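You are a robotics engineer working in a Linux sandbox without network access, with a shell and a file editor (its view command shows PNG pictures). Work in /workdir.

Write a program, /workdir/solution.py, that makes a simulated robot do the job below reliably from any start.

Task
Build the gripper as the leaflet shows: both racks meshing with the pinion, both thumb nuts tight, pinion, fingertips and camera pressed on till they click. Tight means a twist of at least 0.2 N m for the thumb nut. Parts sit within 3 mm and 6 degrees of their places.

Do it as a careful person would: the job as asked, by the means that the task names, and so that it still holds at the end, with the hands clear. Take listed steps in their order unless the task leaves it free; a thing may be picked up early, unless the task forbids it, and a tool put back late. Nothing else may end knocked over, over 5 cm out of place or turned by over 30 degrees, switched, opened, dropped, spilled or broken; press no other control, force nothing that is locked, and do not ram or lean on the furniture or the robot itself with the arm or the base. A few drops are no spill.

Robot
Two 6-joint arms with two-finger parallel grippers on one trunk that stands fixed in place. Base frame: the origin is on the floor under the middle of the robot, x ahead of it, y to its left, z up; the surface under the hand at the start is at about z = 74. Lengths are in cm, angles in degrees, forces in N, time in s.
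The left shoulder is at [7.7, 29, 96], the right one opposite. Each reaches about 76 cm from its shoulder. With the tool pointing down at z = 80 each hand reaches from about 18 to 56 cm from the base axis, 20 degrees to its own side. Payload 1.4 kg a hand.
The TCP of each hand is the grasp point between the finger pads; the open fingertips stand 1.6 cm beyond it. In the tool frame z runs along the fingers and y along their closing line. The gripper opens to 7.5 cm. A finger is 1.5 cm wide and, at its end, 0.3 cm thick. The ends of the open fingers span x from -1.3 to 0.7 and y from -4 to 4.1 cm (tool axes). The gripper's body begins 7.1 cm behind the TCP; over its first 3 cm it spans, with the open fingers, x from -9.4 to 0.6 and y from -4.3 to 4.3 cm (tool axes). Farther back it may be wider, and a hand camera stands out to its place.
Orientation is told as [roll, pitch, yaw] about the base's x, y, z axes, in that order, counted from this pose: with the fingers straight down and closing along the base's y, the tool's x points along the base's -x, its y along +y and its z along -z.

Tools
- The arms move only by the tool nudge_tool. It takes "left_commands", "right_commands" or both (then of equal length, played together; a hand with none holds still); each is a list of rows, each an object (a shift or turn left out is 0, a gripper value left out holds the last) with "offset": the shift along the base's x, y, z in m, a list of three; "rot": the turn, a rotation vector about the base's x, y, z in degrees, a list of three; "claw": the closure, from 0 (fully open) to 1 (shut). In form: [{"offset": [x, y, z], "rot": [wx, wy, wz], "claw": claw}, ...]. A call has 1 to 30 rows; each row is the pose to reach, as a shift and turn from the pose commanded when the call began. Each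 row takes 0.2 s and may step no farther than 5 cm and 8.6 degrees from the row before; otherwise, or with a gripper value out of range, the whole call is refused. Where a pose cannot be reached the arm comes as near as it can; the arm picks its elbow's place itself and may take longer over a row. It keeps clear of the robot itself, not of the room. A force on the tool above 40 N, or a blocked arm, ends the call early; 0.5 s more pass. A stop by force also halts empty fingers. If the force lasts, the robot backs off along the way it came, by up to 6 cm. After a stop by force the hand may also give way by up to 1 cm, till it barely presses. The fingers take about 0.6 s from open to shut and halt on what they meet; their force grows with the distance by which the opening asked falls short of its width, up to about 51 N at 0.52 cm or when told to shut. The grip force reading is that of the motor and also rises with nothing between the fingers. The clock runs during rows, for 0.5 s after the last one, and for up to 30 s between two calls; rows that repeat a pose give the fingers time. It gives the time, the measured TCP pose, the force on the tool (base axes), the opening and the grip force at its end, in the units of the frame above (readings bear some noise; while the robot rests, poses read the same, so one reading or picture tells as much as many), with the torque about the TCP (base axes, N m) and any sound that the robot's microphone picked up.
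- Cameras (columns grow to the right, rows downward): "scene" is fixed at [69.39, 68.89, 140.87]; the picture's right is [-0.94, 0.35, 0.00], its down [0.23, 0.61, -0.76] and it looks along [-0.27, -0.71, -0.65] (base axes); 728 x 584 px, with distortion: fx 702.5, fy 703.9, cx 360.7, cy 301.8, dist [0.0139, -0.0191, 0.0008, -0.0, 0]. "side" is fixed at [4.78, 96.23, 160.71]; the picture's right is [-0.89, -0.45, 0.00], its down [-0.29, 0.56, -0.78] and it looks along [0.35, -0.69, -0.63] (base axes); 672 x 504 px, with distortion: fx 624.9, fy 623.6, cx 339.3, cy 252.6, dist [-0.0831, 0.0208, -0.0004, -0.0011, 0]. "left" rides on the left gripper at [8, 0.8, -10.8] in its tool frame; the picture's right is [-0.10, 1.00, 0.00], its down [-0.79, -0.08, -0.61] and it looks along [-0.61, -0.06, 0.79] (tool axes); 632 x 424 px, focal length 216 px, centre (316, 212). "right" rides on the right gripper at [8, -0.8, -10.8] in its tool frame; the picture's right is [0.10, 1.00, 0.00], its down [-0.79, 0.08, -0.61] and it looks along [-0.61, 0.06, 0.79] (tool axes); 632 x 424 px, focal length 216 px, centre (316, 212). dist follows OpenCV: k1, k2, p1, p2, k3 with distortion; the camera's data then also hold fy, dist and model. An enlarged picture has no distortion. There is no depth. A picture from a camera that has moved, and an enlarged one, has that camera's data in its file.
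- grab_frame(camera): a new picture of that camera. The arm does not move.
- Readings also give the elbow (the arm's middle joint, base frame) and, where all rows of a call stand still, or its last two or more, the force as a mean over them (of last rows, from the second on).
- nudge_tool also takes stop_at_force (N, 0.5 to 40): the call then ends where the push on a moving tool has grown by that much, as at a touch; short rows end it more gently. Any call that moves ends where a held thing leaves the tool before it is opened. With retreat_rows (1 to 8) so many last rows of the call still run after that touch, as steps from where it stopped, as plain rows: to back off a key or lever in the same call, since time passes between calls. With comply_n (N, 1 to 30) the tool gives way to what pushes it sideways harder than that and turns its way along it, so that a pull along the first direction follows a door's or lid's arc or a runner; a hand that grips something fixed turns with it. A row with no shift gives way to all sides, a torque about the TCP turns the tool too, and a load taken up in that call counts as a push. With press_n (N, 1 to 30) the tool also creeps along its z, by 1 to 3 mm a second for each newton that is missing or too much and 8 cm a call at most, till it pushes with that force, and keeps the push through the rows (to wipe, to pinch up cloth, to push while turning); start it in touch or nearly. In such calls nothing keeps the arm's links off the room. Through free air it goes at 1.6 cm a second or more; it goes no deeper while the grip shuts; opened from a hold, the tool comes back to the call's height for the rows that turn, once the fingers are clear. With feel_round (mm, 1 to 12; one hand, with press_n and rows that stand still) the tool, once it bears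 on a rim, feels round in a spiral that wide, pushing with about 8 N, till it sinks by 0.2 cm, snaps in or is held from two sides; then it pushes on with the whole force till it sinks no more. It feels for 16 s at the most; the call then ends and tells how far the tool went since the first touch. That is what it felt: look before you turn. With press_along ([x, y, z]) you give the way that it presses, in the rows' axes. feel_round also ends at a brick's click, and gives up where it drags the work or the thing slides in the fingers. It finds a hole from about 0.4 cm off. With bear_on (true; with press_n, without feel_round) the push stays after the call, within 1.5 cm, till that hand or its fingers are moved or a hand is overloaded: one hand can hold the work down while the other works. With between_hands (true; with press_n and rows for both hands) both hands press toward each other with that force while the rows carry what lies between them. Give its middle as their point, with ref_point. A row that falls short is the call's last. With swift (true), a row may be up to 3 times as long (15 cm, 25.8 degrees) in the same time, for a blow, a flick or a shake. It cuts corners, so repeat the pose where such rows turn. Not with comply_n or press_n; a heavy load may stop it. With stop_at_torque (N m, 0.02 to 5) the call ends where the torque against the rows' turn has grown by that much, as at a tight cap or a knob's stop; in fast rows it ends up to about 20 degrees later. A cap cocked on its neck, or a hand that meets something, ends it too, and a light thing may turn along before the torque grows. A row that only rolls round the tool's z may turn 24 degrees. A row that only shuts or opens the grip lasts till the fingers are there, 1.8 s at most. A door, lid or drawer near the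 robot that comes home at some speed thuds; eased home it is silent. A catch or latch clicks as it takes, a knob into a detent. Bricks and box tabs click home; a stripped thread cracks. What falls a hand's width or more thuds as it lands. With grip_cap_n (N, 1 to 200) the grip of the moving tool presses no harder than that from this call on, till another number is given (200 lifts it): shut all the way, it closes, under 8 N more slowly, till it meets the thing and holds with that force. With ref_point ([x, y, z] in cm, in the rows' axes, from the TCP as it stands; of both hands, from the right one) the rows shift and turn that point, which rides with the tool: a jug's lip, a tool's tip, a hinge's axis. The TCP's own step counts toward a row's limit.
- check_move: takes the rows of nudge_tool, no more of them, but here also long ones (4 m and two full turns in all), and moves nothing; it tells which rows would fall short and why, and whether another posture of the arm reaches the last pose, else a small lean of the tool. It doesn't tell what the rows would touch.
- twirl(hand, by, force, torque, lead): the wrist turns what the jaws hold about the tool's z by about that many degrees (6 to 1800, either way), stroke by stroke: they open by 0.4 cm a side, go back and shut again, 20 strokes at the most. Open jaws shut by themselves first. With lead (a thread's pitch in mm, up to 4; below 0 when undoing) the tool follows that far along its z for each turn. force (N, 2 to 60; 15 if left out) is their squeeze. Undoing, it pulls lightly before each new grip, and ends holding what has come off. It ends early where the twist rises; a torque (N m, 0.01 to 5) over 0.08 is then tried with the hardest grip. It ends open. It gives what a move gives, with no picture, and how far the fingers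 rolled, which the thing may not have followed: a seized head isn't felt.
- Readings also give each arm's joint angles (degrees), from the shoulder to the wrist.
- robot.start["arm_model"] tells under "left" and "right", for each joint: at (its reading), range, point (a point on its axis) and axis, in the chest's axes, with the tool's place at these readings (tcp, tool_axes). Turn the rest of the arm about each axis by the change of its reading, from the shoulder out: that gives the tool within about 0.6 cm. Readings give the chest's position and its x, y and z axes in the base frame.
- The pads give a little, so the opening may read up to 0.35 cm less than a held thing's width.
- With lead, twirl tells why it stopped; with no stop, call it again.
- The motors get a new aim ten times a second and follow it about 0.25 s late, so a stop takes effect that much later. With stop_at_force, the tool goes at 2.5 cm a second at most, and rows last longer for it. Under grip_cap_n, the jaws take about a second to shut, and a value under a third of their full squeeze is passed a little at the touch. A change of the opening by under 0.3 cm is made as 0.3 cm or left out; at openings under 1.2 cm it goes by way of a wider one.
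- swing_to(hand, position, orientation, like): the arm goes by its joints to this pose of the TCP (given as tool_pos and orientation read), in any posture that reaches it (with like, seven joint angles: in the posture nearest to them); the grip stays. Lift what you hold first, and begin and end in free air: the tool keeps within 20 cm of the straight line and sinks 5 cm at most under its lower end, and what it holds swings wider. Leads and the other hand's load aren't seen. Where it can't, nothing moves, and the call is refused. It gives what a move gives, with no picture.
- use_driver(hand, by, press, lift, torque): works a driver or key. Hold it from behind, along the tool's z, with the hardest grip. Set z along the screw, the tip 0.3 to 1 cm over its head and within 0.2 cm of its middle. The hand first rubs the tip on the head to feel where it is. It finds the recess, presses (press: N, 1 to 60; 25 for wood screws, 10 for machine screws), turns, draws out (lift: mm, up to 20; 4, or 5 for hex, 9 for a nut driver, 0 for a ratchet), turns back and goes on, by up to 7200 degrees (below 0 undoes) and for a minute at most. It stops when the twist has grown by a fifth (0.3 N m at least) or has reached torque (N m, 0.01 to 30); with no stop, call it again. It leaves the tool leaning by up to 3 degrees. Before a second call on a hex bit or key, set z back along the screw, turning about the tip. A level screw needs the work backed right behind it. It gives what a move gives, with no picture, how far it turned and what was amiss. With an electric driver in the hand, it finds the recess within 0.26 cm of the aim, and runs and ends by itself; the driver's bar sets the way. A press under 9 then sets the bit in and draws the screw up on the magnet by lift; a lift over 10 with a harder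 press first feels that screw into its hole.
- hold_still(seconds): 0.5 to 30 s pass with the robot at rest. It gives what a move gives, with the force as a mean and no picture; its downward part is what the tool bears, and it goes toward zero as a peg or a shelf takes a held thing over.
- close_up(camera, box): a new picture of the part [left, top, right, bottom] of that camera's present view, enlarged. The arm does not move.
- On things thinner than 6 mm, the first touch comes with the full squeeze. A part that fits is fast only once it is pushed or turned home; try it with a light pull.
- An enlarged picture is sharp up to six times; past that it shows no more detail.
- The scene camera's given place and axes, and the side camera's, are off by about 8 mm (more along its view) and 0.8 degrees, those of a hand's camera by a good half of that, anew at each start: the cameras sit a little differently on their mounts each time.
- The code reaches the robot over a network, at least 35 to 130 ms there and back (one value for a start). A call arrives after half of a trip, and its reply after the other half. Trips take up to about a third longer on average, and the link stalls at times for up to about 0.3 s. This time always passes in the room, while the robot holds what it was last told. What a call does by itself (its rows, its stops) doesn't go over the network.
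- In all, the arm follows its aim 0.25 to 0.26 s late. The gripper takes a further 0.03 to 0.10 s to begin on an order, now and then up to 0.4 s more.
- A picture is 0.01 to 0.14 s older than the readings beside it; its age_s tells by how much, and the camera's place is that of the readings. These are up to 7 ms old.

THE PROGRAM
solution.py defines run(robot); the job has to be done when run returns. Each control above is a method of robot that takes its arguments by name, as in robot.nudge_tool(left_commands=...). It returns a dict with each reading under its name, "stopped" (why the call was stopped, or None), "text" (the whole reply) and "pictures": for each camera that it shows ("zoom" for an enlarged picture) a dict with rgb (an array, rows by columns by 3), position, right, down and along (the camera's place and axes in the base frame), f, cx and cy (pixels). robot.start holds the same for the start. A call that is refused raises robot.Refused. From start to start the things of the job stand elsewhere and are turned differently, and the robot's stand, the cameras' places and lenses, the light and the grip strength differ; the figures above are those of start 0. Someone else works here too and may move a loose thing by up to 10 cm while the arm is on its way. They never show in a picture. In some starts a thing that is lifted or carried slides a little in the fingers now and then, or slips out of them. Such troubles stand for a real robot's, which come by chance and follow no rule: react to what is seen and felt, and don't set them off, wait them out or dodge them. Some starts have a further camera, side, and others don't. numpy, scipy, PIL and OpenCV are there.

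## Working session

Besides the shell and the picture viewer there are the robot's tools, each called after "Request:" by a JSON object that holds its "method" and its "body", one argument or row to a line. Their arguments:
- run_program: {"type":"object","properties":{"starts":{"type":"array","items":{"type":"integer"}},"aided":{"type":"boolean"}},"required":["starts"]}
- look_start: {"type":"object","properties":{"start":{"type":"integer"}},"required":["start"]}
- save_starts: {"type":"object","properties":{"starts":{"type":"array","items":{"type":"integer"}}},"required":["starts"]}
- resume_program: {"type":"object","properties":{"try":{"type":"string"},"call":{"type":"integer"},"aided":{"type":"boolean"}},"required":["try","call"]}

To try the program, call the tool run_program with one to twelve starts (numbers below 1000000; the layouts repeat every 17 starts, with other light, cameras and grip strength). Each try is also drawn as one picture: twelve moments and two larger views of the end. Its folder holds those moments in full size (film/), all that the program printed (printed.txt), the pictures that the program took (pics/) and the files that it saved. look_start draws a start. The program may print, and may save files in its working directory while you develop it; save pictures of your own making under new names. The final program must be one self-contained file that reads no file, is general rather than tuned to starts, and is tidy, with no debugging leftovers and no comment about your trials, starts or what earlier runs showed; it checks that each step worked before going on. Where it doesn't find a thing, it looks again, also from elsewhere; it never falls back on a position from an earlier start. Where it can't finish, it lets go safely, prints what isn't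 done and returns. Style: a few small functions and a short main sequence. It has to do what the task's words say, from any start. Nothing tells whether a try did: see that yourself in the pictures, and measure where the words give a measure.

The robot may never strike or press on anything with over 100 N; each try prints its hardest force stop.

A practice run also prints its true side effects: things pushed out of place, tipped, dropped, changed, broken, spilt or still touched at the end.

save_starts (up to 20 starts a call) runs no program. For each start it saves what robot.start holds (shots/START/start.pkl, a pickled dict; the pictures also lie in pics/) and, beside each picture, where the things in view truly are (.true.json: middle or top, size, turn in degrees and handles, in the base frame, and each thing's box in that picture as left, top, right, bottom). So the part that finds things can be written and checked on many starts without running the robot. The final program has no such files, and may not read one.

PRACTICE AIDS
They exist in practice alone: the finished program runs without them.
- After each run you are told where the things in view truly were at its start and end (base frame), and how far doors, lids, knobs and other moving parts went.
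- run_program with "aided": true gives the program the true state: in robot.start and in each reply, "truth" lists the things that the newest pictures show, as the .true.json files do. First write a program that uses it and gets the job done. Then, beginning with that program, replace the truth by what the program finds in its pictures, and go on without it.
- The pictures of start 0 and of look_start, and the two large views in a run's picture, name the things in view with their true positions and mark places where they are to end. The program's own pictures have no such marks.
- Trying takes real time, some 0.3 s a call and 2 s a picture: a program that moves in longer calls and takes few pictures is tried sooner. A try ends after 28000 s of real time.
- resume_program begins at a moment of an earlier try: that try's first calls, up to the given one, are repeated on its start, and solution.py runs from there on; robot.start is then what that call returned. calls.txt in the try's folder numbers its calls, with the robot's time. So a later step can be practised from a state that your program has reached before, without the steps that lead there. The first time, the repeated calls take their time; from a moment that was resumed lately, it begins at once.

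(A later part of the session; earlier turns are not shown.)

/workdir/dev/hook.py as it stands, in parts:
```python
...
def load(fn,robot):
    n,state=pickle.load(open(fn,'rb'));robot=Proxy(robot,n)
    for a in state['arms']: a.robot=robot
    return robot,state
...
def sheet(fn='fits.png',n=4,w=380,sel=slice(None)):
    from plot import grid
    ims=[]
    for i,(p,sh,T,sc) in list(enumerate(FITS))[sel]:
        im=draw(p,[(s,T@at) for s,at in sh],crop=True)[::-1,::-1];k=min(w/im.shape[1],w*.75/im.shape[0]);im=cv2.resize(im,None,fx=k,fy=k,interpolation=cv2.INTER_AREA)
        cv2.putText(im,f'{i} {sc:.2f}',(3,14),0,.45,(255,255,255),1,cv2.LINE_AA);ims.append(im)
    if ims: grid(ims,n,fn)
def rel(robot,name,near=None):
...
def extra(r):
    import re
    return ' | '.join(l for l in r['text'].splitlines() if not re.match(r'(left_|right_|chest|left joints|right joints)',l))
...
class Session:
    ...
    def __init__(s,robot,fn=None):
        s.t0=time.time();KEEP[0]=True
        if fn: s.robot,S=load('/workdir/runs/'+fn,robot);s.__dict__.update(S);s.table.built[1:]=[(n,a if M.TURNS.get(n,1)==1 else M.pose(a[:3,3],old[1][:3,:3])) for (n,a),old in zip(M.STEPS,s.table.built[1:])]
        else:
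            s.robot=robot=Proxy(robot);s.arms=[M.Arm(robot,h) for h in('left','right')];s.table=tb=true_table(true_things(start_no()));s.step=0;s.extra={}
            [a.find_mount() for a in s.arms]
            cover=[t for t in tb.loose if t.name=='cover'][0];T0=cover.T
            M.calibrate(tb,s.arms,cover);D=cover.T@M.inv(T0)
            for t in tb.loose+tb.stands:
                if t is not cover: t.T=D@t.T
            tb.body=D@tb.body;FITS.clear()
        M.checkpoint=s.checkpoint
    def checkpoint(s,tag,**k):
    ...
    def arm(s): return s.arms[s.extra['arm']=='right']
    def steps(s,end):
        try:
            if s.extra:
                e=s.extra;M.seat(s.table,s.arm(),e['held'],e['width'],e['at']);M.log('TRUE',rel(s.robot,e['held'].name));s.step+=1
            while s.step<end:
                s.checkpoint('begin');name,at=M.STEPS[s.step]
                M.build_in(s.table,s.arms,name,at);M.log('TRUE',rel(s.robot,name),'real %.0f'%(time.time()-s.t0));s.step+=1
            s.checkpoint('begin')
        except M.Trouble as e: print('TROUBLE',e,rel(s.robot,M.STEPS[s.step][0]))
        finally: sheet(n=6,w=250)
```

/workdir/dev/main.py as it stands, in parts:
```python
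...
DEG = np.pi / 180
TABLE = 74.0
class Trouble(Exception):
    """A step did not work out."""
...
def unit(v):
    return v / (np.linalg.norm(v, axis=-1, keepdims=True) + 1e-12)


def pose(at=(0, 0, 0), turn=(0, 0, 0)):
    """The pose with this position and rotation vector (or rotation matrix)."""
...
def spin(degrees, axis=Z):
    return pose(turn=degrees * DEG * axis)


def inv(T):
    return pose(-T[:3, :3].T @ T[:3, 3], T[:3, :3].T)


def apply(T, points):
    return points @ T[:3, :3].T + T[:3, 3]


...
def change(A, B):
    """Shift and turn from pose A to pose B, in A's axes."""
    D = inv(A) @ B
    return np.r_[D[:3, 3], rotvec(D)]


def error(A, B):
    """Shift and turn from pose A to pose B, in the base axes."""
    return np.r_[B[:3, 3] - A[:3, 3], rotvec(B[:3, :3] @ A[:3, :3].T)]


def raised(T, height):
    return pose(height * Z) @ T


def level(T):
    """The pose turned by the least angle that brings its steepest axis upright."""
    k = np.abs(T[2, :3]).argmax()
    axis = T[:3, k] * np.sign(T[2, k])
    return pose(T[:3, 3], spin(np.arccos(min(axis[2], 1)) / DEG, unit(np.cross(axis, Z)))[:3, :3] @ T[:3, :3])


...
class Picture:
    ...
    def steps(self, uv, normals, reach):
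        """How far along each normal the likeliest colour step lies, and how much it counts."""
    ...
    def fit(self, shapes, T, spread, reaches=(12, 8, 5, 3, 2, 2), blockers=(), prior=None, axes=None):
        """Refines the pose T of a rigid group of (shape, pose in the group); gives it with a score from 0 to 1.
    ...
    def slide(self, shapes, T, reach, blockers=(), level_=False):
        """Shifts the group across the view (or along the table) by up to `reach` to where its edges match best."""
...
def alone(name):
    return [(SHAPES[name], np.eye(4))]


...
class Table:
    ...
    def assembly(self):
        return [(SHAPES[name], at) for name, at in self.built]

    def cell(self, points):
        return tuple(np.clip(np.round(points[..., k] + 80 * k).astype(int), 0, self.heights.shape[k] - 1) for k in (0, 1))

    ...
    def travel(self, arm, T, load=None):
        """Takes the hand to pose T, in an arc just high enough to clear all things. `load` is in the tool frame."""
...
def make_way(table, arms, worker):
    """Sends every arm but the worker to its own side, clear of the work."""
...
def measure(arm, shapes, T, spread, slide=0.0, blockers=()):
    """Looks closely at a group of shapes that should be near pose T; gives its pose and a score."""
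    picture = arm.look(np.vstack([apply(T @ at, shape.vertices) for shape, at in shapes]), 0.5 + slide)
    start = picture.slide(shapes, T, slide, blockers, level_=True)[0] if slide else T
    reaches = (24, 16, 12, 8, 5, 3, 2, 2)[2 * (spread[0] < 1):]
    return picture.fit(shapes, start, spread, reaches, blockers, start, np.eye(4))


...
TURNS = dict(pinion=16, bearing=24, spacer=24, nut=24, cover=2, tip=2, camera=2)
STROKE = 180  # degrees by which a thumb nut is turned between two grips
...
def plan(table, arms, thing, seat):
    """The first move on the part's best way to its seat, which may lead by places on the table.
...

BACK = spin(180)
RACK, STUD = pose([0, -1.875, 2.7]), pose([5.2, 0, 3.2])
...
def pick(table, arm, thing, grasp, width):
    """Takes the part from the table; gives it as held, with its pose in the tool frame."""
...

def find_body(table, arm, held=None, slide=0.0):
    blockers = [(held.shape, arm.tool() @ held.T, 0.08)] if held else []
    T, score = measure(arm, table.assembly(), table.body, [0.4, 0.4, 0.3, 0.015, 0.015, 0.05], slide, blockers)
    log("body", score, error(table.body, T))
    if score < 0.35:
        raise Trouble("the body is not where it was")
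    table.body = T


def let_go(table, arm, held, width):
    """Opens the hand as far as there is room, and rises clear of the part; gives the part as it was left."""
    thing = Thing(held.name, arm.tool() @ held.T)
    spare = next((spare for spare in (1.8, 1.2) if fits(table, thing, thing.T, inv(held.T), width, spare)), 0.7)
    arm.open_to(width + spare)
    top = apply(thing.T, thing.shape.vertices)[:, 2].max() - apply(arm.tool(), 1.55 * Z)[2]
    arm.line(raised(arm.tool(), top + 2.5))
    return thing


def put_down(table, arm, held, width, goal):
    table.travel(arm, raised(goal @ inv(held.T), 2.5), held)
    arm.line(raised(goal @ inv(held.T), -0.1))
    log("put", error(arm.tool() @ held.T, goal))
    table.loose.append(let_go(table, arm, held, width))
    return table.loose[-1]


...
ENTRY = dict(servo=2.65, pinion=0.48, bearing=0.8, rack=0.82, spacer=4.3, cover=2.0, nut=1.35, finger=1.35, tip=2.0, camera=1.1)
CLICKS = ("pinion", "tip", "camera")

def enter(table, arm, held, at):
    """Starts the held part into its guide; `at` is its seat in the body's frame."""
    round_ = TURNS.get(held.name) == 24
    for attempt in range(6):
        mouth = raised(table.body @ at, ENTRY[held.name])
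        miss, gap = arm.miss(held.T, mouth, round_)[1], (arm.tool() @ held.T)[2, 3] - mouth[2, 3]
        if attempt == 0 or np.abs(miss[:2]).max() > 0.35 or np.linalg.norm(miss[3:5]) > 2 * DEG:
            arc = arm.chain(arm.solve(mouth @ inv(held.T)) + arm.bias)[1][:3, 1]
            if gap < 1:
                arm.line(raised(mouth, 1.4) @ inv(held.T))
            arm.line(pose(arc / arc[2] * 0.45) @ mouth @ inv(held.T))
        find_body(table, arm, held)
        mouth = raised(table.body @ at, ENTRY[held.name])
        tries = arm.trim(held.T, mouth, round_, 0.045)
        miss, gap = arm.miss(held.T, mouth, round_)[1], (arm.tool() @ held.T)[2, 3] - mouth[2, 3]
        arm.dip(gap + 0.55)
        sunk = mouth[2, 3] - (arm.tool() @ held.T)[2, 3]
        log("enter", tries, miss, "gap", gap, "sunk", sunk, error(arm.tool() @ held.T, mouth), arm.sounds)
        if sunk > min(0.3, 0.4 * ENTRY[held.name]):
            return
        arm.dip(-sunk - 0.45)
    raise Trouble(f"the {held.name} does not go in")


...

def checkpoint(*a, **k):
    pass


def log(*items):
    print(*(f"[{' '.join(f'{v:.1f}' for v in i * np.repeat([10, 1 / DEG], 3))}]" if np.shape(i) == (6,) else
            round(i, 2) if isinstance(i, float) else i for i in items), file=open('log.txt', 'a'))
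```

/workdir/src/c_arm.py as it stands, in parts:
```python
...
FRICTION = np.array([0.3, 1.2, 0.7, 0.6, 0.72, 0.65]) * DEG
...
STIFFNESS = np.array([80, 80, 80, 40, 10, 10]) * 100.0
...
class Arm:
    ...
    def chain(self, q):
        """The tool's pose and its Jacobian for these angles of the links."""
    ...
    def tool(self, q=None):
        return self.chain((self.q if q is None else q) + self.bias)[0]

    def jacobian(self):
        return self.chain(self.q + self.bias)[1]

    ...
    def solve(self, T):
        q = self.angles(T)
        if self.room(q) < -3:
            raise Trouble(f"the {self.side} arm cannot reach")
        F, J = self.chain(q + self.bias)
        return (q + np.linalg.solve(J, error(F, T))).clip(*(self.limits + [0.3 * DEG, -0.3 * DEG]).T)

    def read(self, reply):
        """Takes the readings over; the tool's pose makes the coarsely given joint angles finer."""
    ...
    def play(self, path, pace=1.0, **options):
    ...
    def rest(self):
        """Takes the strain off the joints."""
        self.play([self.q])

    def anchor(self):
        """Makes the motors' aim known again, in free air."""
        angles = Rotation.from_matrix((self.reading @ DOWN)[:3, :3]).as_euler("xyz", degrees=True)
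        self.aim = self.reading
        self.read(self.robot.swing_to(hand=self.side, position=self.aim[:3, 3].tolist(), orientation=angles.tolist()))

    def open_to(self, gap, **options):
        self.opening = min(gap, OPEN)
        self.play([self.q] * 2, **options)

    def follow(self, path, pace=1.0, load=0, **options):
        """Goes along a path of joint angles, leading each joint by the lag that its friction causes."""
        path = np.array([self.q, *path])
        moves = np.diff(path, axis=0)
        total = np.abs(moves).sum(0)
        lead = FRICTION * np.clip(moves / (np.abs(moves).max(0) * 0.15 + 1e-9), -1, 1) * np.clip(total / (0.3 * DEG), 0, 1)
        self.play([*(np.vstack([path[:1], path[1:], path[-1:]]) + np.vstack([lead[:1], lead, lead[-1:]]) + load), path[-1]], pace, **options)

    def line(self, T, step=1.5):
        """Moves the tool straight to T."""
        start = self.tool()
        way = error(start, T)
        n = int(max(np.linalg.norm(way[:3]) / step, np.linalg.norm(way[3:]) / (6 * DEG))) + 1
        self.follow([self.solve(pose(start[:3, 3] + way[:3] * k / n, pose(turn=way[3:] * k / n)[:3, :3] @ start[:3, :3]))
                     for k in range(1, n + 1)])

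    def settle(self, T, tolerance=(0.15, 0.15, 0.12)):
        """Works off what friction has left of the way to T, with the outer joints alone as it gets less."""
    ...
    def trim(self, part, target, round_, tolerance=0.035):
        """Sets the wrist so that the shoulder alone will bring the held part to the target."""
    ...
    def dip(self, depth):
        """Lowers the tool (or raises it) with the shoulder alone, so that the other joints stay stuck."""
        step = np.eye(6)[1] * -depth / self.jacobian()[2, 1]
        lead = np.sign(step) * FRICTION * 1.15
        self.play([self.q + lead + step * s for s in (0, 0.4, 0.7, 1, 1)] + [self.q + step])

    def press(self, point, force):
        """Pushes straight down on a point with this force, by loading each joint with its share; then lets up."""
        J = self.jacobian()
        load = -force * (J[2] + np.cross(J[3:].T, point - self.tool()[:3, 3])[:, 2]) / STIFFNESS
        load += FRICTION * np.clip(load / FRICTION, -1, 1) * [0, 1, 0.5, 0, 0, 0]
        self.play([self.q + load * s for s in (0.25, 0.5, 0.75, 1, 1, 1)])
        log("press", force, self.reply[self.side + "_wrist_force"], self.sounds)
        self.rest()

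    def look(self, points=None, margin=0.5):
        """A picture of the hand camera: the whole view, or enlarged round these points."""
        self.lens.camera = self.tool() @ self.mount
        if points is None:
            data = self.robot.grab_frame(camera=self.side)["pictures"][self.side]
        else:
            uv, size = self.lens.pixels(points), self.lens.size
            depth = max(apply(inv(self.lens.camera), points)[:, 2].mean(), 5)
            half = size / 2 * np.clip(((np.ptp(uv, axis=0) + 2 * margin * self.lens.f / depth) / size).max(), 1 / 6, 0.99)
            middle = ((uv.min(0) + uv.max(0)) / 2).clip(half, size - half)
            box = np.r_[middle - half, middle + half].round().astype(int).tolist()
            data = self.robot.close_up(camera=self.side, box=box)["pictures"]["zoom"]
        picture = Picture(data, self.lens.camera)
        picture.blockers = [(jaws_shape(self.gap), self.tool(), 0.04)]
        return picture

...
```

View /workdir/m.png

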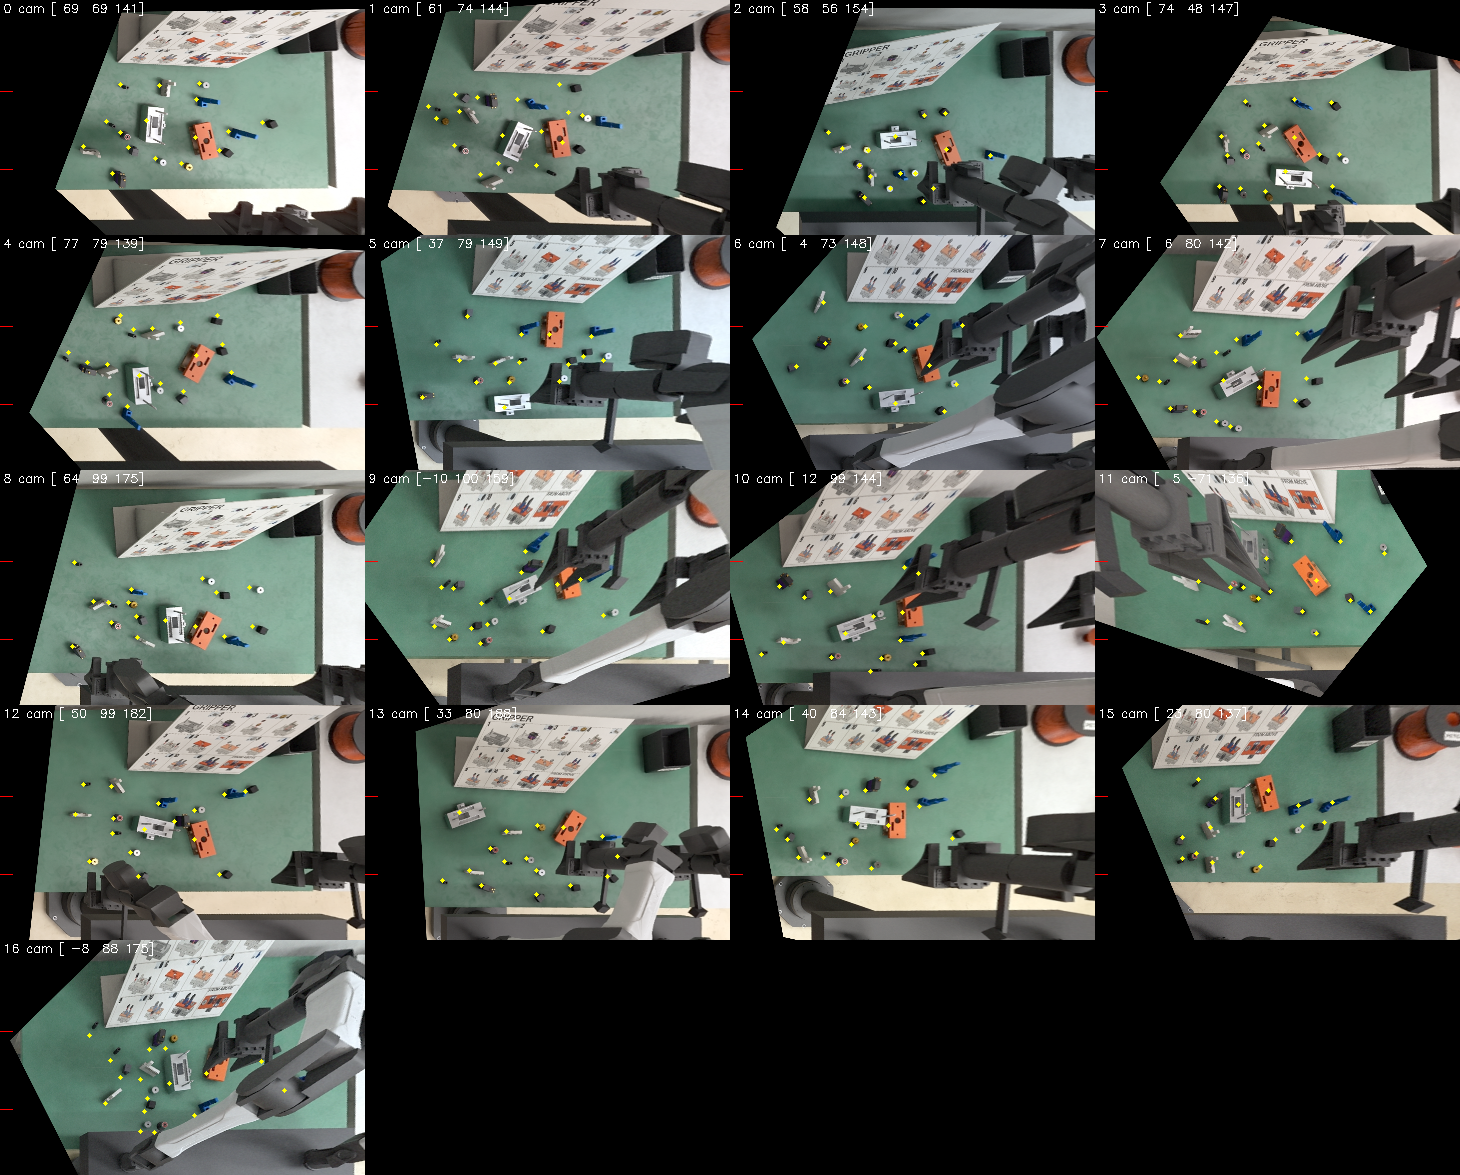

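```bash
cd /workdir
python3 - <<'E'
s=open('src/f_plan.py').read()
a=s.index("BACK = spin(180)")
s=s[:a]+'''# Each part, the earlier one that it goes on (0 is the body), and its seat in that one's frame.
RACK, STUD, BACK = pose([0.41, -1.875, 2.7]), pose([5.2, 0, 3.2]), spin(180)
STEPS = [("servo", 0, pose([0, 0, 0.5])), ("pinion", 1, pose([0, 0, 3.9])), ("bearing", 2, pose([0, 0, 1.0])),
         ("rack", 0, RACK), ("rack", 0, BACK @ RACK), ("spacer", 0, STUD), ("spacer", 0, BACK @ STUD),
         ("cover", 0, pose([0, 0, 5.5])), ("nut", 0, raised(STUD, 2.95)), ("nut", 0, BACK @ raised(STUD, 2.95)),
         ("finger", 4, pose([1.79, 0, 3.45])), ("finger", 5, pose([1.79, 0, 3.45])),
         ("tip", 11, pose([0, 1.875, 4.0])), ("tip", 12, pose([0, 1.875, 4.0])), ("camera", 0, pose([0, -3.94, 1.72]))]
'''
open('src/f_plan.py','w').write(s)

s=open('src/c_arm.py').read()
a=s.index("    def follow(");b=s.index("    def line(")
s=s[:a]+'''    def follow(self, path, pace=1.0, **options):
        """Goes along a path of joint angles, leading each joint by the lag that its friction causes."""
        path = np.array([self.q, *path])
        moves = np.diff(path, axis=0)
        total = np.abs(moves).sum(0)
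        lead = FRICTION * np.clip(moves / (np.abs(moves).max(0) * 0.15 + 1e-9), -1, 1) * np.clip(total / (0.3 * DEG), 0, 1)
        self.play([path[0] + lead[0], *(path[1:] + lead), path[-1] + lead[-1], path[-1]], pace, **options)

    def round_about(self, start, point, degrees, step, sink=0.0):
        """The joints' path that turns the hand from pose `start` about the upright line through a point."""
        return [self.solve(pose(point - sink * s * Z) @ spin(degrees * s) @ pose(-point) @ start)
                for s in np.linspace(0, 1, int(abs(degrees) / step) + 2)]

'''+s[b:]
a=s.index("    def press(");b=s.index("    def look(")
s=s[:a]+'''    def load(self, point, force):
        """By how much the motors have to lead the joints to push straight down on a point with this force."""
        J = self.jacobian()
        lead = -force * (J[2] + np.cross(J[3:].T, point - self.tool()[:3, 3])[:, 2]) / STIFFNESS
        return lead + FRICTION * np.clip(lead / FRICTION, -1, 1) * [0, 1, 0.5, 0, 0, 0]

    def press(self, point, force):
        lead = self.load(point, force)
        self.play([self.q + lead * s for s in (0.25, 0.5, 0.75, 1, 1, 1)])
        log("press", force, self.reply[self.side + "_wrist_force"], self.sounds)
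        self.rest()

'''+s[b:]
open('src/c_arm.py','w').write(s)

s=open('src/d_world.py').read()
s=s.replace('''    def cell(self''','''    def seat(self):
        """Where the next part of the leaflet goes, in the base frame."""
        _, parent, at = STEPS[len(self.built) - 1]
        return self.body @ self.built[parent][1] @ at

    def cell(self''')
open('src/d_world.py','w').write(s)

s=open('src/g_job.py').read()
a=s.index("def find_body(");b=s.index("def let_go(")
s=s[:a]+'''# How far a built-in part may shift and turn in its seat.
PLAY = dict(servo=[0.04, 0.04, 0.01, 0.003, 0.003, 0.01], rack=[0.15, 0.03, 0.01, 0.005, 0.002, 0.005],
            finger=[0.1, 0.05, 0.01, 0.006, 0.006, 0.03], nut=[0.01, 0.01, 0.15, 0.002, 0.002, 0.001])


def refit(table, picture, k, blockers=()):
    """Finds how the k-th built-in part sits within its play."""
    name, at = table.built[k]
    others = [(shape, table.body @ T, 0.0) for i, (shape, T) in enumerate(table.assembly()) if i != k]
    T, score = picture.fit(alone(name), table.body @ at, PLAY[name], (8, 5, 3, 2, 2), [*others, *blockers])
    log("refit", name, score, change(table.body @ at, T))
    if score > 0.35:
        table.built[k] = name, inv(table.body) @ T


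def find_body(table, arm, held=None, slide=0.0):
    """Measures where the assembly stands, and the part in it that the held one goes on."""
    shapes, T = table.assembly(), table.body
    blockers = [(held.shape, arm.tool() @ held.T, 0.08)] if held else []
    picture = arm.look(np.vstack([apply(T @ at, shape.vertices) for shape, at in shapes]), 0.5 + slide)
    T = picture.slide(shapes, T, slide, blockers, level_=True)[0] if slide else T
    T, score = picture.fit(shapes, T, [0.5, 0.5, 0.25, 0.009, 0.009, 0.06], (16, 12, 8, 5, 3, 2, 2), blockers,
                           raised(level(T), TABLE - T[2, 3]))
    log("body", score, error(table.body, T))
    if score < 0.35:
        raise Trouble("the body is not where it was")
    table.body = T
    parent = STEPS[len(table.built) - 1][1] if held else 0
    if table.built[parent][0] in PLAY:
        refit(table, picture, parent, blockers)
    return picture


'''+s[b:]
a=s.index("def enter(");b=s.index("def checkpoint(")
s=s[:a]+'''def enter(table, arm, held):
    """Starts the held part into its guide."""
    round_, entry = TURNS.get(held.name) == 24, ENTRY[held.name]
    for attempt, aside in enumerate([(0, 0), (0, 0), (1, 0), (-1, 0), (0, 1), (0, -1), (2, 0), (-2, 0), (0, 0)]):
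        ahead = unit(arm.tool()[:3, 0] * [1, 1, 0])
        shift = pose(0.07 * (aside[0] * ahead + aside[1] * np.cross(Z, ahead)) + entry * Z)
        mouth = shift @ table.seat()
        miss, gap = arm.miss(held.T, mouth, round_)[1], (arm.tool() @ held.T)[2, 3] - mouth[2, 3]
        if attempt == 0 or np.abs(miss[:2]).max() > 0.35 or np.linalg.norm(miss[3:5]) > 2 * DEG:
            arc = arm.chain(arm.solve(mouth @ inv(held.T)) + arm.bias)[1][:3, 1]
            if gap < 1:
                arm.line(raised(mouth, 1.4) @ inv(held.T))
            arm.line(pose(arc / arc[2] * 0.45) @ mouth @ inv(held.T))
        find_body(table, arm, held)
        mouth = shift @ table.seat()
        tries = arm.trim(held.T, mouth, round_, 0.045)
        miss, gap = arm.miss(held.T, mouth, round_)[1], (arm.tool() @ held.T)[2, 3] - mouth[2, 3]
        arm.dip(gap + 0.55)
        sunk = mouth[2, 3] - (arm.tool() @ held.T)[2, 3]
        log("enter", aside, tries, miss, "gap", gap, "sunk", sunk, error(arm.tool() @ held.T, mouth), arm.sounds)
        if sunk > min(0.3, 0.4 * entry):
            return
        arm.dip(-sunk - 0.45)
    raise Trouble(f"the {held.name} does not go in")


def tighten(arm, axis):
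    """Turns the nut with the full grip while pressing the body on the table; tells whether it got tight."""
    arm.open_to(0)
    lead, path = arm.load(axis, 11), arm.round_about(arm.tool(), axis, -40, 1.5)
    arm.play([arm.q + lead / 2, arm.q + lead])
    try:
        arm.play(path + lead, stop_at_torque=TIGHT)
    except Trouble:
        return "torque" in arm.reply["stopped"]
    return False


TIGHT, THREAD, PITCH = 0.27, 0.65, 0.1


def screw_down(table, arm, held, width):
    """Runs the nut down its thread with a grip too light to turn the body, then tightens it."""
    seat, hold = inv(table.body) @ table.seat(), inv(held.T)
    heading, first_roll = level(arm.tool() @ held.T)[:3, :3], arm.q[5]
    table.built.append(("nut", raised(seat, THREAD)))
    low_strokes = 0
    for stroke in range(26):
        axis = (table.body @ seat)[:3, 3]
        if low_strokes and low_strokes % 2 == 0:
            if tighten(arm, axis):
                log("tight")
                return table.built.pop()
        else:
            arm.open_to(0, grip_cap_n=14)
            arm.follow(arm.round_about(arm.tool(), axis, -STROKE, 15, PITCH * STROKE / 360)[1:], 2.5, swift=True)
            table.built[-1] = "nut", raised(table.built[-1][1], -PITCH * STROKE / 360)
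        arm.open_to(width + 0.9, grip_cap_n=200)
        start = pose(axis + max(table.built[-1][1][2, 3] - seat[2, 3], 0) * Z, heading) @ hold
        arm.follow(arm.round_about(start, axis, (arm.q[5] - first_roll) / DEG, 20)[-2::-1], 2.8, swift=True)
        refit(table, find_body(table, arm), -1 % len(table.built))
        height = table.built[-1][1][2, 3] - seat[2, 3]
        low_strokes += height < 0.07
        log("stroke", stroke, height, low_strokes, true("nut"))
        arm.settle(pose((table.body @ seat)[:3, 3] + max(height, 0.05) * Z, heading) @ hold, (0.2, 0.2, 0.12))
    raise Trouble("the nut does not get tight")


def fit_in(table, arm, held, width, goal):
    """Brings the held part to its seat and leaves it there."""
    held.T = held.T @ inv(goal) @ table.seat()
    table.travel(arm, raised(table.seat() @ inv(held.T), ENTRY[held.name] + 2.5), held)
    find_body(table, arm, held, 1.5)
    checkpoint("hover", arm=arm.side, held=held, width=width)
    seat(table, arm, held, width)


def seat(table, arm, held, width):
    arm.sounds = ""
    enter(table, arm, held)
    checkpoint("entered", arm=arm.side, held=held, width=width)
    if held.name == "nut":
        screw_down(table, arm, held, width)
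    elif (arm.tool() @ held.T)[2, 3] - table.seat()[2, 3] > 0.25:
        arm.line(raised(table.seat(), -0.1) @ inv(held.T), 0.7)
    log("down", error(arm.tool() @ held.T, table.seat()))
    for force in (18, 28) if held.name in CLICKS else ():
        if "snap" not in arm.sounds:
            arm.press((arm.tool() @ held.T)[:3, 3], force)
            log("pressed", error(arm.tool() @ held.T, table.seat()))
    let_go(table, arm, held, width)
    at = inv(table.body) @ table.seat()
    table.built.append((held.name, at))
    picture = find_body(table, arm)
    T, score = measure(arm, alone(held.name), table.body @ at, [0.2, 0.2, 0.2, 0.03, 0.03, 0.1],
                       blockers=[(shape, table.body @ T, 0.0) for shape, T in table.assembly()[:-1]])
    log("seated", score, change(at, inv(table.body) @ T))
    if held.name in ("rack", "finger"):
        refit(table, picture, len(table.built) - 1)


def build_in(table, arms, name):
    thing = min((thing for thing in table.loose if thing.name == name), key=lambda thing: np.linalg.norm(thing.middle - table.body[:3, 3]))
    while True:
        arm, thing.T, grasp, width, goal, last = plan(table, arms, thing, table.seat())
        log("==", name, arm.side, last, plan.info[1], "lean", np.arccos(-(thing.T @ grasp)[2, 2]) / DEG, np.arccos(-(goal @ grasp)[2, 2]) / DEG)
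        make_way(table, arms, arm)
        held = pick(table, arm, thing, grasp, width)
        if last:
            return fit_in(table, arm, held, width, goal)
        thing = put_down(table, arm, held, width, goal)


def true(name):
    return ""


'''+s[b:]
open('src/g_job.py','w').write(s)

s=open('dev/hook.py').read()
s=s.replace(";s.table.built[1:]=[(n,a if M.TURNS.get(n,1)==1 else M.pose(a[:3,3],old[1][:3,:3])) for (n,a),old in zip(M.STEPS,s.table.built[1:])]","")
s=s.replace("M.checkpoint=s.checkpoint","M.checkpoint=s.checkpoint;M.true=lambda n:rel(s.robot,n)")
s=s.replace(",e['width'],e['at'])",",e['width'])").replace("name,at=M.STEPS[s.step]","name=M.STEPS[s.step][0]").replace("s.arms,name,at)","s.arms,name)")
s=s.replace("finally: sheet(n=6,w=250)","finally: sheet(n=6,w=250,sel=slice(-36,None))")
open('dev/hook.py','w').write(s)
E
python3 build.py; ls runs/030_start7/*.pkl; cat > solution.py <<'E'
import sys; sys.path.insert(0,'/workdir/dev')
from hook import *
from main import *
def run(robot):
    S=Session(robot,'024_start7/8entered_309.pkl');robot=S.robot;robot.n=390;arm=S.arm();tb=S.table;held=S.extra['held']
    arm.read(robot.start);arm.opening=3.4;arm.anchor()
    tb.built[4]=('rack',pose([-.2,-1.875,2.7]));tb.built[5]=('rack',BACK@pose([.3,-1.875,2.7]))
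    M.THREAD=.05
    M.screw_down(tb,arm,held,2.5);at=inv(tb.body)@tb.seat();let_go(tb,arm,held,2.5);tb.built.append(('nut',at));S.extra={};S.step=9
    S.steps(15)
E
```

```text
runs/030_start7/9begin_535.pkl
```

Request:
{"method": "resume_program", "body": {
  "try": "026_start7",
  "call": 390,
  "aided": true
}}

```text
start 7: the program ran to its end; ended at 1443 s after 408 calls; force stops 0; side effects: none; picture: runs/031_start7/film.png
truly, at the start (base frame, cm): gripper body middle [39.0, 20.5, 77.8], turned 119.0 degrees; servo middle [28.2, 40.9, 76.2], turned 92.0 degrees; ball bearing middle [27.2, 31.7, 75.5], turned -65.0 degrees; cover plate middle [36.2, 6.9, 75.7], turned -2.0 degrees; gear rack middle [46.7, 39.1, 76.4], turned 62.0 degrees; black spacer middle [38.5, 45.3, 75.1], turned -174.0 degrees; gripper finger middle [54.9, 15.6, 77.0], turned -87.0 degrees; gear rack middle [56.4, 37.1, 76.4], turned -87.0 degrees; black spacer middle [49.8, 23.1, 75.1], turned -166.0 degrees; gripper finger middle [57.1, -8.0, 77.0], turned -55.0 degrees; brass pinion middle [40.1, 53.4, 74.9], turned 79.0 degrees; thumb nut middle [23.3, 23.2, 74.6], turned -121.0 degrees; rubber fingertip middle [39.9, -11.5, 74.7], turned -160.0 degrees; thumb nut middle [21.5, 18.0, 74.6], turned 17.0 degrees; rubber fingertip middle [31.5, -7.1, 74.7], turned -28.0 degrees; wrist camera middle [46.1, 31.9, 74.8], turned 101.0 degrees
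truly, at the end (base frame, cm): gripper body middle [38.5, 21.0, 77.8], turned 118.0 degrees; servo middle [37.2, 21.4, 76.7], turned 118.0 degrees; ball bearing middle [37.7, 20.5, 79.7], turned -115.0 degrees; cover plate middle [37.6, 20.6, 79.8], turned -62.0 degrees; gear rack middle [39.2, 21.3, 79.1], turned -61.0 degrees; gripper finger middle [37.5, 22.4, 83.2], turned -62.0 degrees; gripper finger middle [37.8, 18.3, 83.2], turned 118.0 degrees; brass pinion middle [37.7, 20.6, 79.3], turned -110.0 degrees; thumb nut middle [35.2, 25.1, 80.8], turned -18.0 degrees; rubber fingertip middle [37.2, -36.4, 74.7], turned -158.0 degrees; thumb nut middle [40.2, 16.0, 80.8], turned -100.0 degrees; wrist camera middle [46.1, 31.9, 74.8], turned 101.0 degrees; bearing stand middle [27.4, 31.8, 74.8], turned 115.0 degrees; black washer bin middle [76.5, -30.0, 77.5], turned -86.0 degrees; cover rest middle [36.2, 6.9, 74.7], turned -92.0 degrees
TROUBLE no way to bring the tip to its seat (1.68 0.08 foot 10.2 top 12.7 yaw -179 tilt 0) body [38.5, 21.0, 77.8] 118.0
```

```bash
cd /workdir; cat $(ls -d runs/* | tail -1)/log.txt | cut -c1-200 | grep -v '^body\|^arrive\|^refit nut'
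```

```text
stroke 0 0.03 1 (5.11 -0.09 foot 6.2 top 7.5 yaw -128 tilt 0) body [38.9, 20.6, 77.8] 120.0
stroke 1 -0.01 2 (5.23 0.04 foot 6.2 top 7.5 yaw -128 tilt 0) body [38.9, 20.6, 77.8] 119.0
tight
== nut left False 2 lean 30.0 30.0
pick nut 0.68 [-3.5 -0.0 2.0 0.0 -0.0 -0.0]
pick nut 0.66 [-0.1 -0.8 0.2 0.0 -0.1 -0.0]
settled [0.6 -0.9 0.8 -0.1 0.2 -0.3]
gap 2.3 2.5
held 0.57 [-0.2 0.4 -0.2 0.5 -0.0 -0.2]
put [1.8 -0.2 -0.5 -0.4 -0.7 -0.1]
== nut left True 1 lean 0.85 0.66
pick nut 0.55 [0.3 -0.7 -0.9 -0.0 -0.3 0.0]
pick nut 0.5 [-0.1 -0.2 0.5 -0.0 -0.5 0.0]
settled [0.7 -0.9 -0.1 0.1 -0.1 -0.2]
gap 2.38 2.5
held 0.51 [-1.0 0.1 0.7 0.8 1.3 0.0]
enter (0, 0) 5 [0.3 0.2 -0.1 -0.9 -0.5 0.2] gap 0.08 sunk 0.69 [1.4 0.3 6.9 -0.7 -1.4 0.1] 
stroke 0 0.0 1 (5.23 0.04 foot 6.2 top 7.5 yaw -137 tilt 0) (-5.20 -0.01 foot 6.7 top 8.0 yaw 64 tilt 0) body [38.9, 20.6, 77.8] 119.0
stroke 1 -0.05 2 (5.16 -0.01 foot 6.2 top 7.5 yaw -138 tilt 0) (-5.18 0.08 foot 6.7 top 8.0 yaw -113 tilt 0) body [38.9, 20.7, 77.8] 120.0
stroke 2 -0.05 3 (5.16 -0.01 foot 6.2 top 7.5 yaw -138 tilt 0) (-5.18 0.08 foot 6.7 top 8.0 yaw -149 tilt 0) body [38.9, 20.7, 77.8] 120.0
stroke 3 -0.1 4 (5.16 -0.01 foot 6.2 top 7.5 yaw -137 tilt 0) (-5.18 0.08 foot 6.6 top 7.9 yaw 36 tilt 0) body [38.9, 20.7, 77.8] 120.0
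stroke 4 -0.1 5 (5.20 -0.14 foot 6.2 top 7.5 yaw -137 tilt 0) (-5.23 -0.01 foot 6.6 top 7.9 yaw -1 tilt 0) body [38.8, 20.7, 77.8] 120.0
stroke 5 -0.15 6 (5.25 -0.06 foot 6.2 top 7.5 yaw -137 tilt 0) (-5.18 0.08 foot 6.6 top 7.9 yaw -175 tilt 0) body [38.9, 20.7, 77.8] 120.0
stroke 6 -0.15 7 (5.16 -0.01 foot 6.2 top 7.5 yaw -137 tilt 0) (-5.18 0.08 foot 6.6 top 7.9 yaw 147 tilt 0) body [38.8, 20.8, 77.8] 120.0
stroke 7 -0.2 8 (5.16 -0.01 foot 6.2 top 7.5 yaw -137 tilt 0) (-5.23 -0.01 foot 6.5 top 7.8 yaw -25 tilt 0) body [38.8, 20.8, 77.8] 120.0
stroke 8 -0.2 9 (5.25 -0.06 foot 6.2 top 7.5 yaw -137 tilt 0) (-5.18 0.08 foot 6.5 top 7.8 yaw -63 tilt 0) body [38.8, 20.8, 77.8] 120.0
stroke 9 -0.25 10 (5.25 -0.06 foot 6.2 top 7.5 yaw -137 tilt 0) (-5.09 0.03 foot 6.5 top 7.8 yaw 122 tilt 0) body [38.8, 20.8, 77.8] 120.0
stroke 10 -0.25 11 (5.25 -0.06 foot 6.2 top 7.5 yaw -137 tilt 0) (-5.09 0.03 foot 6.4 top 7.7 yaw 85 tilt 0) body [38.8, 20.8, 77.8] 120.0
stroke 11 -0.3 12 (5.25 -0.06 foot 6.2 top 7.5 yaw -137 tilt 0) (-5.09 0.03 foot 6.4 top 7.7 yaw -91 tilt 0) body [38.8, 20.8, 77.8] 120.0
stroke 12 -0.3 13 (5.25 -0.06 foot 6.2 top 7.5 yaw -137 tilt 0) (-5.14 -0.06 foot 6.4 top 7.7 yaw -129 tilt 0) body [38.7, 20.8, 77.8] 120.0
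stroke 13 -0.35 14 (5.21 0.08 foot 6.2 top 7.5 yaw -137 tilt 0) (-5.18 0.08 foot 6.3 top 7.6 yaw 57 tilt 0) body [38.8, 20.9, 77.8] 120.0
stroke 14 -0.35 15 (5.16 -0.01 foot 6.2 top 7.5 yaw -137 tilt 0) (-5.23 -0.01 foot 6.3 top 7.6 yaw 18 tilt 0) body [38.7, 20.9, 77.8] 120.0
stroke 15 -0.4 16 (5.25 -0.06 foot 6.2 top 7.5 yaw -137 tilt 0) (-5.23 -0.01 foot 6.3 top 7.6 yaw -158 tilt 0) body [38.7, 20.9, 77.8] 120.0
stroke 16 -0.4 17 (5.16 -0.01 foot 6.2 top 7.5 yaw -137 tilt 0) (-5.18 0.08 foot 6.3 top 7.6 yaw 165 tilt 0) body [38.7, 21.0, 77.8] 120.0
stroke 17 -0.45 18 (5.11 -0.09 foot 6.2 top 7.5 yaw -137 tilt 0) (-5.23 -0.01 foot 6.2 top 7.5 yaw -10 tilt 0) body [38.6, 21.0, 77.8] 120.0
stroke 18 -0.45 19 (5.25 -0.06 foot 6.2 top 7.5 yaw -137 tilt 0) (-5.23 -0.01 foot 6.2 top 7.5 yaw -48 tilt 0) body [38.6, 21.0, 77.8] 120.0
stroke 19 -0.5 20 (5.23 0.04 foot 6.2 top 7.5 yaw -137 tilt 0) (-5.15 0.07 foot 6.2 top 7.5 yaw 141 tilt 0) body [38.6, 20.9, 77.8] 119.0
tight
down [1.0 0.1 1.6 0.4 -0.6 -0.5]
seated 0.66 [0.2 -0.1 0.6 0.6 -0.7 -10.2]
TRUE (5.22 0.13 foot 6.2 top 7.5 yaw -136 tilt 0) (-5.17 -0.02 foot 6.2 top 7.5 yaw 142 tilt 0) body [38.6, 21.0, 77.8] 118.0 real 645
== finger left True 1 lean 10.0 9.89
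pick finger 0.68 [-0.2 1.8 -2.3 0.1 -0.1 -0.5]
pick finger 0.67 [-0.0 0.0 -1.0 0.0 0.1 0.3]
settled [1.1 -0.4 4.7 -0.2 0.1 -0.2]
gap 1.2 1.29
held 0.62 [-0.0 -1.3 0.9 -0.6 -0.2 -0.4]
refit rack 0.0 [0.0 0.0 0.0 0.0 0.0 0.0]
refit rack 0.0 [0.0 0.0 0.0 0.0 0.0 0.0]
enter (0, 0) 2 [-0.0 -0.3 -0.0 -0.9 0.1 -0.0] gap -0.01 sunk 0.79 [1.5 -0.6 7.9 -1.2 -0.8 -0.0] 
down [1.8 -0.9 0.9 -0.6 -0.2 0.0]
seated 0.69 [1.3 -0.2 -2.7 1.3 -1.0 0.6]
refit finger 0.58 [0.9 1.0 0.0 0.2 -0.5 0.9]
TRUE (1.75 -0.64 foot 6.2 top 12.2 yaw -179 tilt 0) body [38.6, 21.0, 77.8] 118.0 real 680
== finger right False 2 lean 20.0 20.0
pick finger 0.62 [1.9 -3.2 -4.4 -0.1 0.5 0.1]
pick finger 0.69 [-0.8 1.6 -0.2 0.2 -0.3 0.4]
settled [2.0 0.1 -1.9 0.1 0.0 -0.1]
gap 1.2 1.29
held 0.69 [0.2 -0.9 -0.1 0.2 0.1 0.7]
put [6.2 1.7 2.5 0.5 -1.3 0.3]
== finger left True 1 lean 30.57 30.68
pick finger 0.75 [3.3 -5.5 3.1 0.1 -0.9 -1.2]
pick finger 0.71 [0.2 2.6 3.6 0.0 -0.0 0.2]
settled [1.5 1.1 0.8 0.6 0.2 -0.1]
gap 1.2 1.29
held 0.66 [-0.2 0.5 0.1 -0.1 -0.0 -0.3]
refit rack 0.85 [0.4 -0.1 -0.0 0.1 0.0 -0.0]
refit rack 0.76 [-0.1 0.2 -0.0 -0.1 0.0 -0.0]
enter (0, 0) 1 [-0.4 0.4 -0.0 -0.5 -0.2 -0.2] gap 0.12 sunk 0.7 [1.2 -0.1 7.0 -0.8 -0.9 -0.5] 
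down [1.2 -0.7 0.6 -0.4 -0.1 -0.4]
seated 0.67 [-0.3 -0.2 -1.4 -0.7 0.5 0.2]
refit finger 0.69 [-0.3 -0.9 -0.1 0.2 0.1 -0.4]
TRUE (1.75 -0.64 foot 6.2 top 12.2 yaw -179 tilt 0) (-2.01 1.02 foot 6.2 top 12.2 yaw 0 tilt 0) body [38.6, 21.0, 77.8] 118.0 real 754
== tip left False 3 lean 0.0 0.0
pick tip 0.64 [1.2 -3.8 1.1 -0.2 0.0 -2.9]
pick tip 0.65 [0.2 0.0 0.0 -0.0 -0.1 0.1]
settled [0.5 -0.0 1.0 0.0 0.1 -0.2]
gap 2.13 2.28
held 0.48 [1.7 -0.6 1.2 -0.4 0.1 -0.1]
put [0.7 -2.4 0.7 -0.1 0.2 -0.1]
== tip right False 2 lean 50.05 40.0
pick tip 0.69 [0.9 3.2 -1.2 -0.1 0.0 0.7]
pick tip 0.74 [-0.4 0.5 -0.3 0.3 0.2 0.3]
settled [-0.5 -0.3 -0.5 0.1 0.4 0.1]
gap 2.1 2.28
held 0.71 [-0.7 -0.4 -0.1 -0.2 -0.2 0.4]
put [5.5 1.8 1.2 0.1 -1.3 0.2]
== tip left True 1 lean 1.27 0.5
pick tip 0.68 [0.4 -0.9 2.4 0.2 -0.3 -1.1]
pick tip 0.72 [-1.2 -0.8 0.7 0.1 -0.1 0.0]
settled [1.1 0.0 2.7 -0.2 -0.0 0.0]
gap 2.13 2.28
held 0.51 [0.3 -0.5 0.1 0.1 -0.3 -0.1]
refit finger 0.72 [0.1 0.1 -0.0 0.1 -0.2 -0.2]
refit finger 0.75 [-0.0 0.0 -0.0 0.0 0.1 -0.2]
enter (0, 0) 2 [0.3 0.2 0.0 -0.5 -0.2 -0.1] gap 0.14 sunk 0.64 [1.8 0.2 6.4 -0.7 -1.0 -0.0] 
down [1.2 0.5 -1.5 -0.4 -0.3 0.1]
press 18 [1.4, -0.3, 20.7] snap
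pressed [1.1 0.3 -0.5 -0.4 -0.2 0.1]
seated 0.74 [-0.3 0.1 -0.6 0.3 2.5 -0.1]
TRUE (1.68 0.08 foot 10.2 top 12.7 yaw -179 tilt 0) body [38.5, 21.0, 77.8] 118.0 real 857
== tip right False 3 lean 0.0 0.0
pick tip 0.59 [0.1 -2.1 -1.9 -0.1 0.0 -1.8]
pick tip 0.57 [0.2 0.1 -0.3 -0.1 0.1 -0.0]
settled [0.7 -1.4 -1.6 -0.3 0.1 -0.1]
gap 2.1 2.28
held 0.52 [5.4 0.3 3.9 -0.0 1.4 -0.1]
put [5.4 -0.3 2.2 0.1 -1.0 -0.0]
```

View /workdir/runs/031_start7/fits.png

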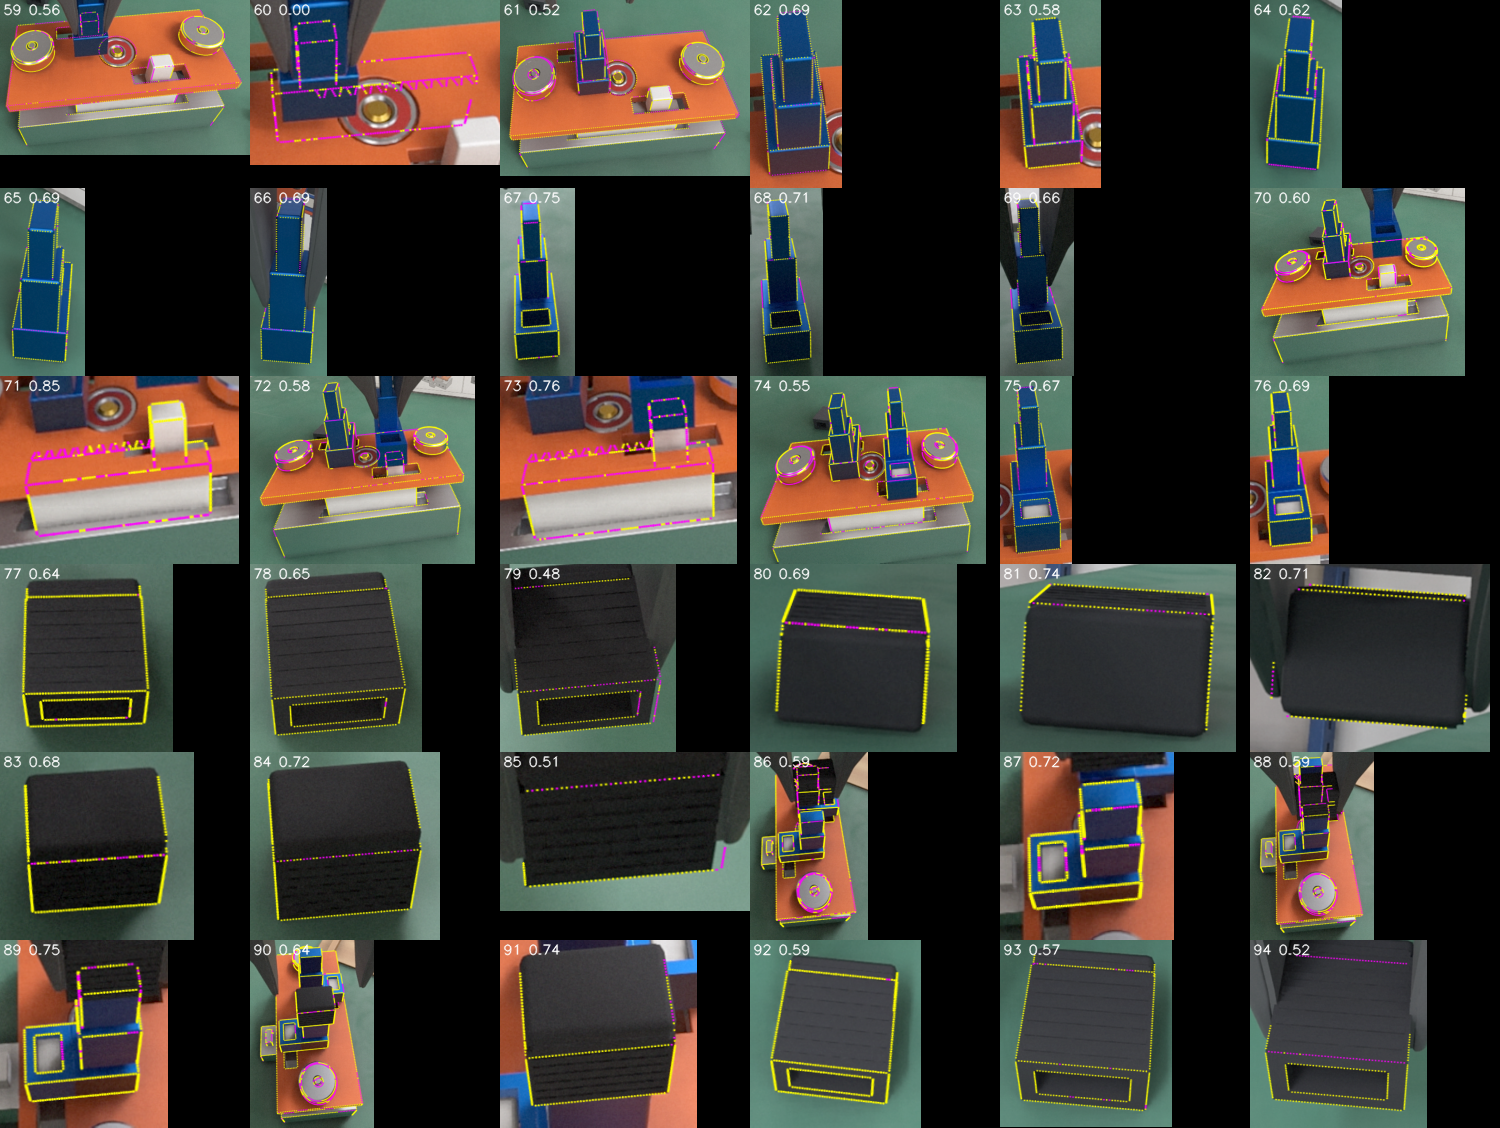

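```bash
cd /workdir && ls runs/031_start7/*.pkl | xargs -n1 basename | tr '\n' ' '; grep 'refit nut' runs/031_start7/log.txt | head -5; sed -n '470,486p' runs/031_start7/calls.txt | tr '\n' ';'; ps aux --sort=-%cpu | head -8 | cut -c1-200
```

```text
10begin_648.pkl 10entered_668.pkl 10hover_663.pkl 11begin_673.pkl 11entered_712.pkl 11hover_708.pkl 12begin_717.pkl 12entered_772.pkl 12hover_767.pkl 13begin_779.pkl 9begin_407.pkl 9entered_444.pkl 9hover_436.pkl refit nut 0.65 [-0.3 -0.1 0.3 0.1 -0.1 -0.0]
refit nut 0.67 [-0.1 -0.0 0.1 0.0 -0.0 -0.0]
refit nut 0.26 [0.0 0.0 1.2 -0.0 0.0 0.0]
refit nut 0.25 [-0.0 -0.0 -0.9 0.0 -0.0 -0.0]
refit nut 0.26 [0.0 -0.0 -0.1 0.0 0.0 0.0]
470 857.7 s close_up;471 859.5 s nudge_tool;472 860.9 s nudge_tool;473 862.4 s nudge_tool;474 863.8 s nudge_tool;475 865.2 s nudge_tool;476 866.8 s nudge_tool;477 870.7 s nudge_tool;478 871.7 s nudge_tool;479 874.9 s nudge_tool;480 875.1 s close_up;481 876.9 s nudge_tool;482 878.3 s nudge_tool;483 879.3 s nudge_tool;484 880.4 s nudge_tool;485 887.0 s nudge_tool;486 888.0 s nudge_tool;USER       PID %CPU %MEM    VSZ   RSS TTY      STAT START   TIME COMMAND
root      2958  0.3  0.0      0     0 ?        I    04:42   0:12 [kdamond.0]
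root         1  0.3  0.3  67064 14912 ?        S<Ll 03:08   0:28 /process_api --firecracker-init --addr 0.0.0.0:2024 --max-ws-buffer-size 32768 --block-local-connections --log-vsock-port 5002 --contro
root      2047  0.0  0.0      0     0 ?        I    03:56   0:00 [kworker/1:1-events]
root      3351  0.0  0.0      0     0 ?        I    05:01   0:00 [kworker/0:2-events]
root        15  0.0  0.0      0     0 ?        I    03:08   0:00 [rcu_preempt]
root        41  0.0  0.0      0     0 ?        S    03:08   0:00 [kcompactd0]
```

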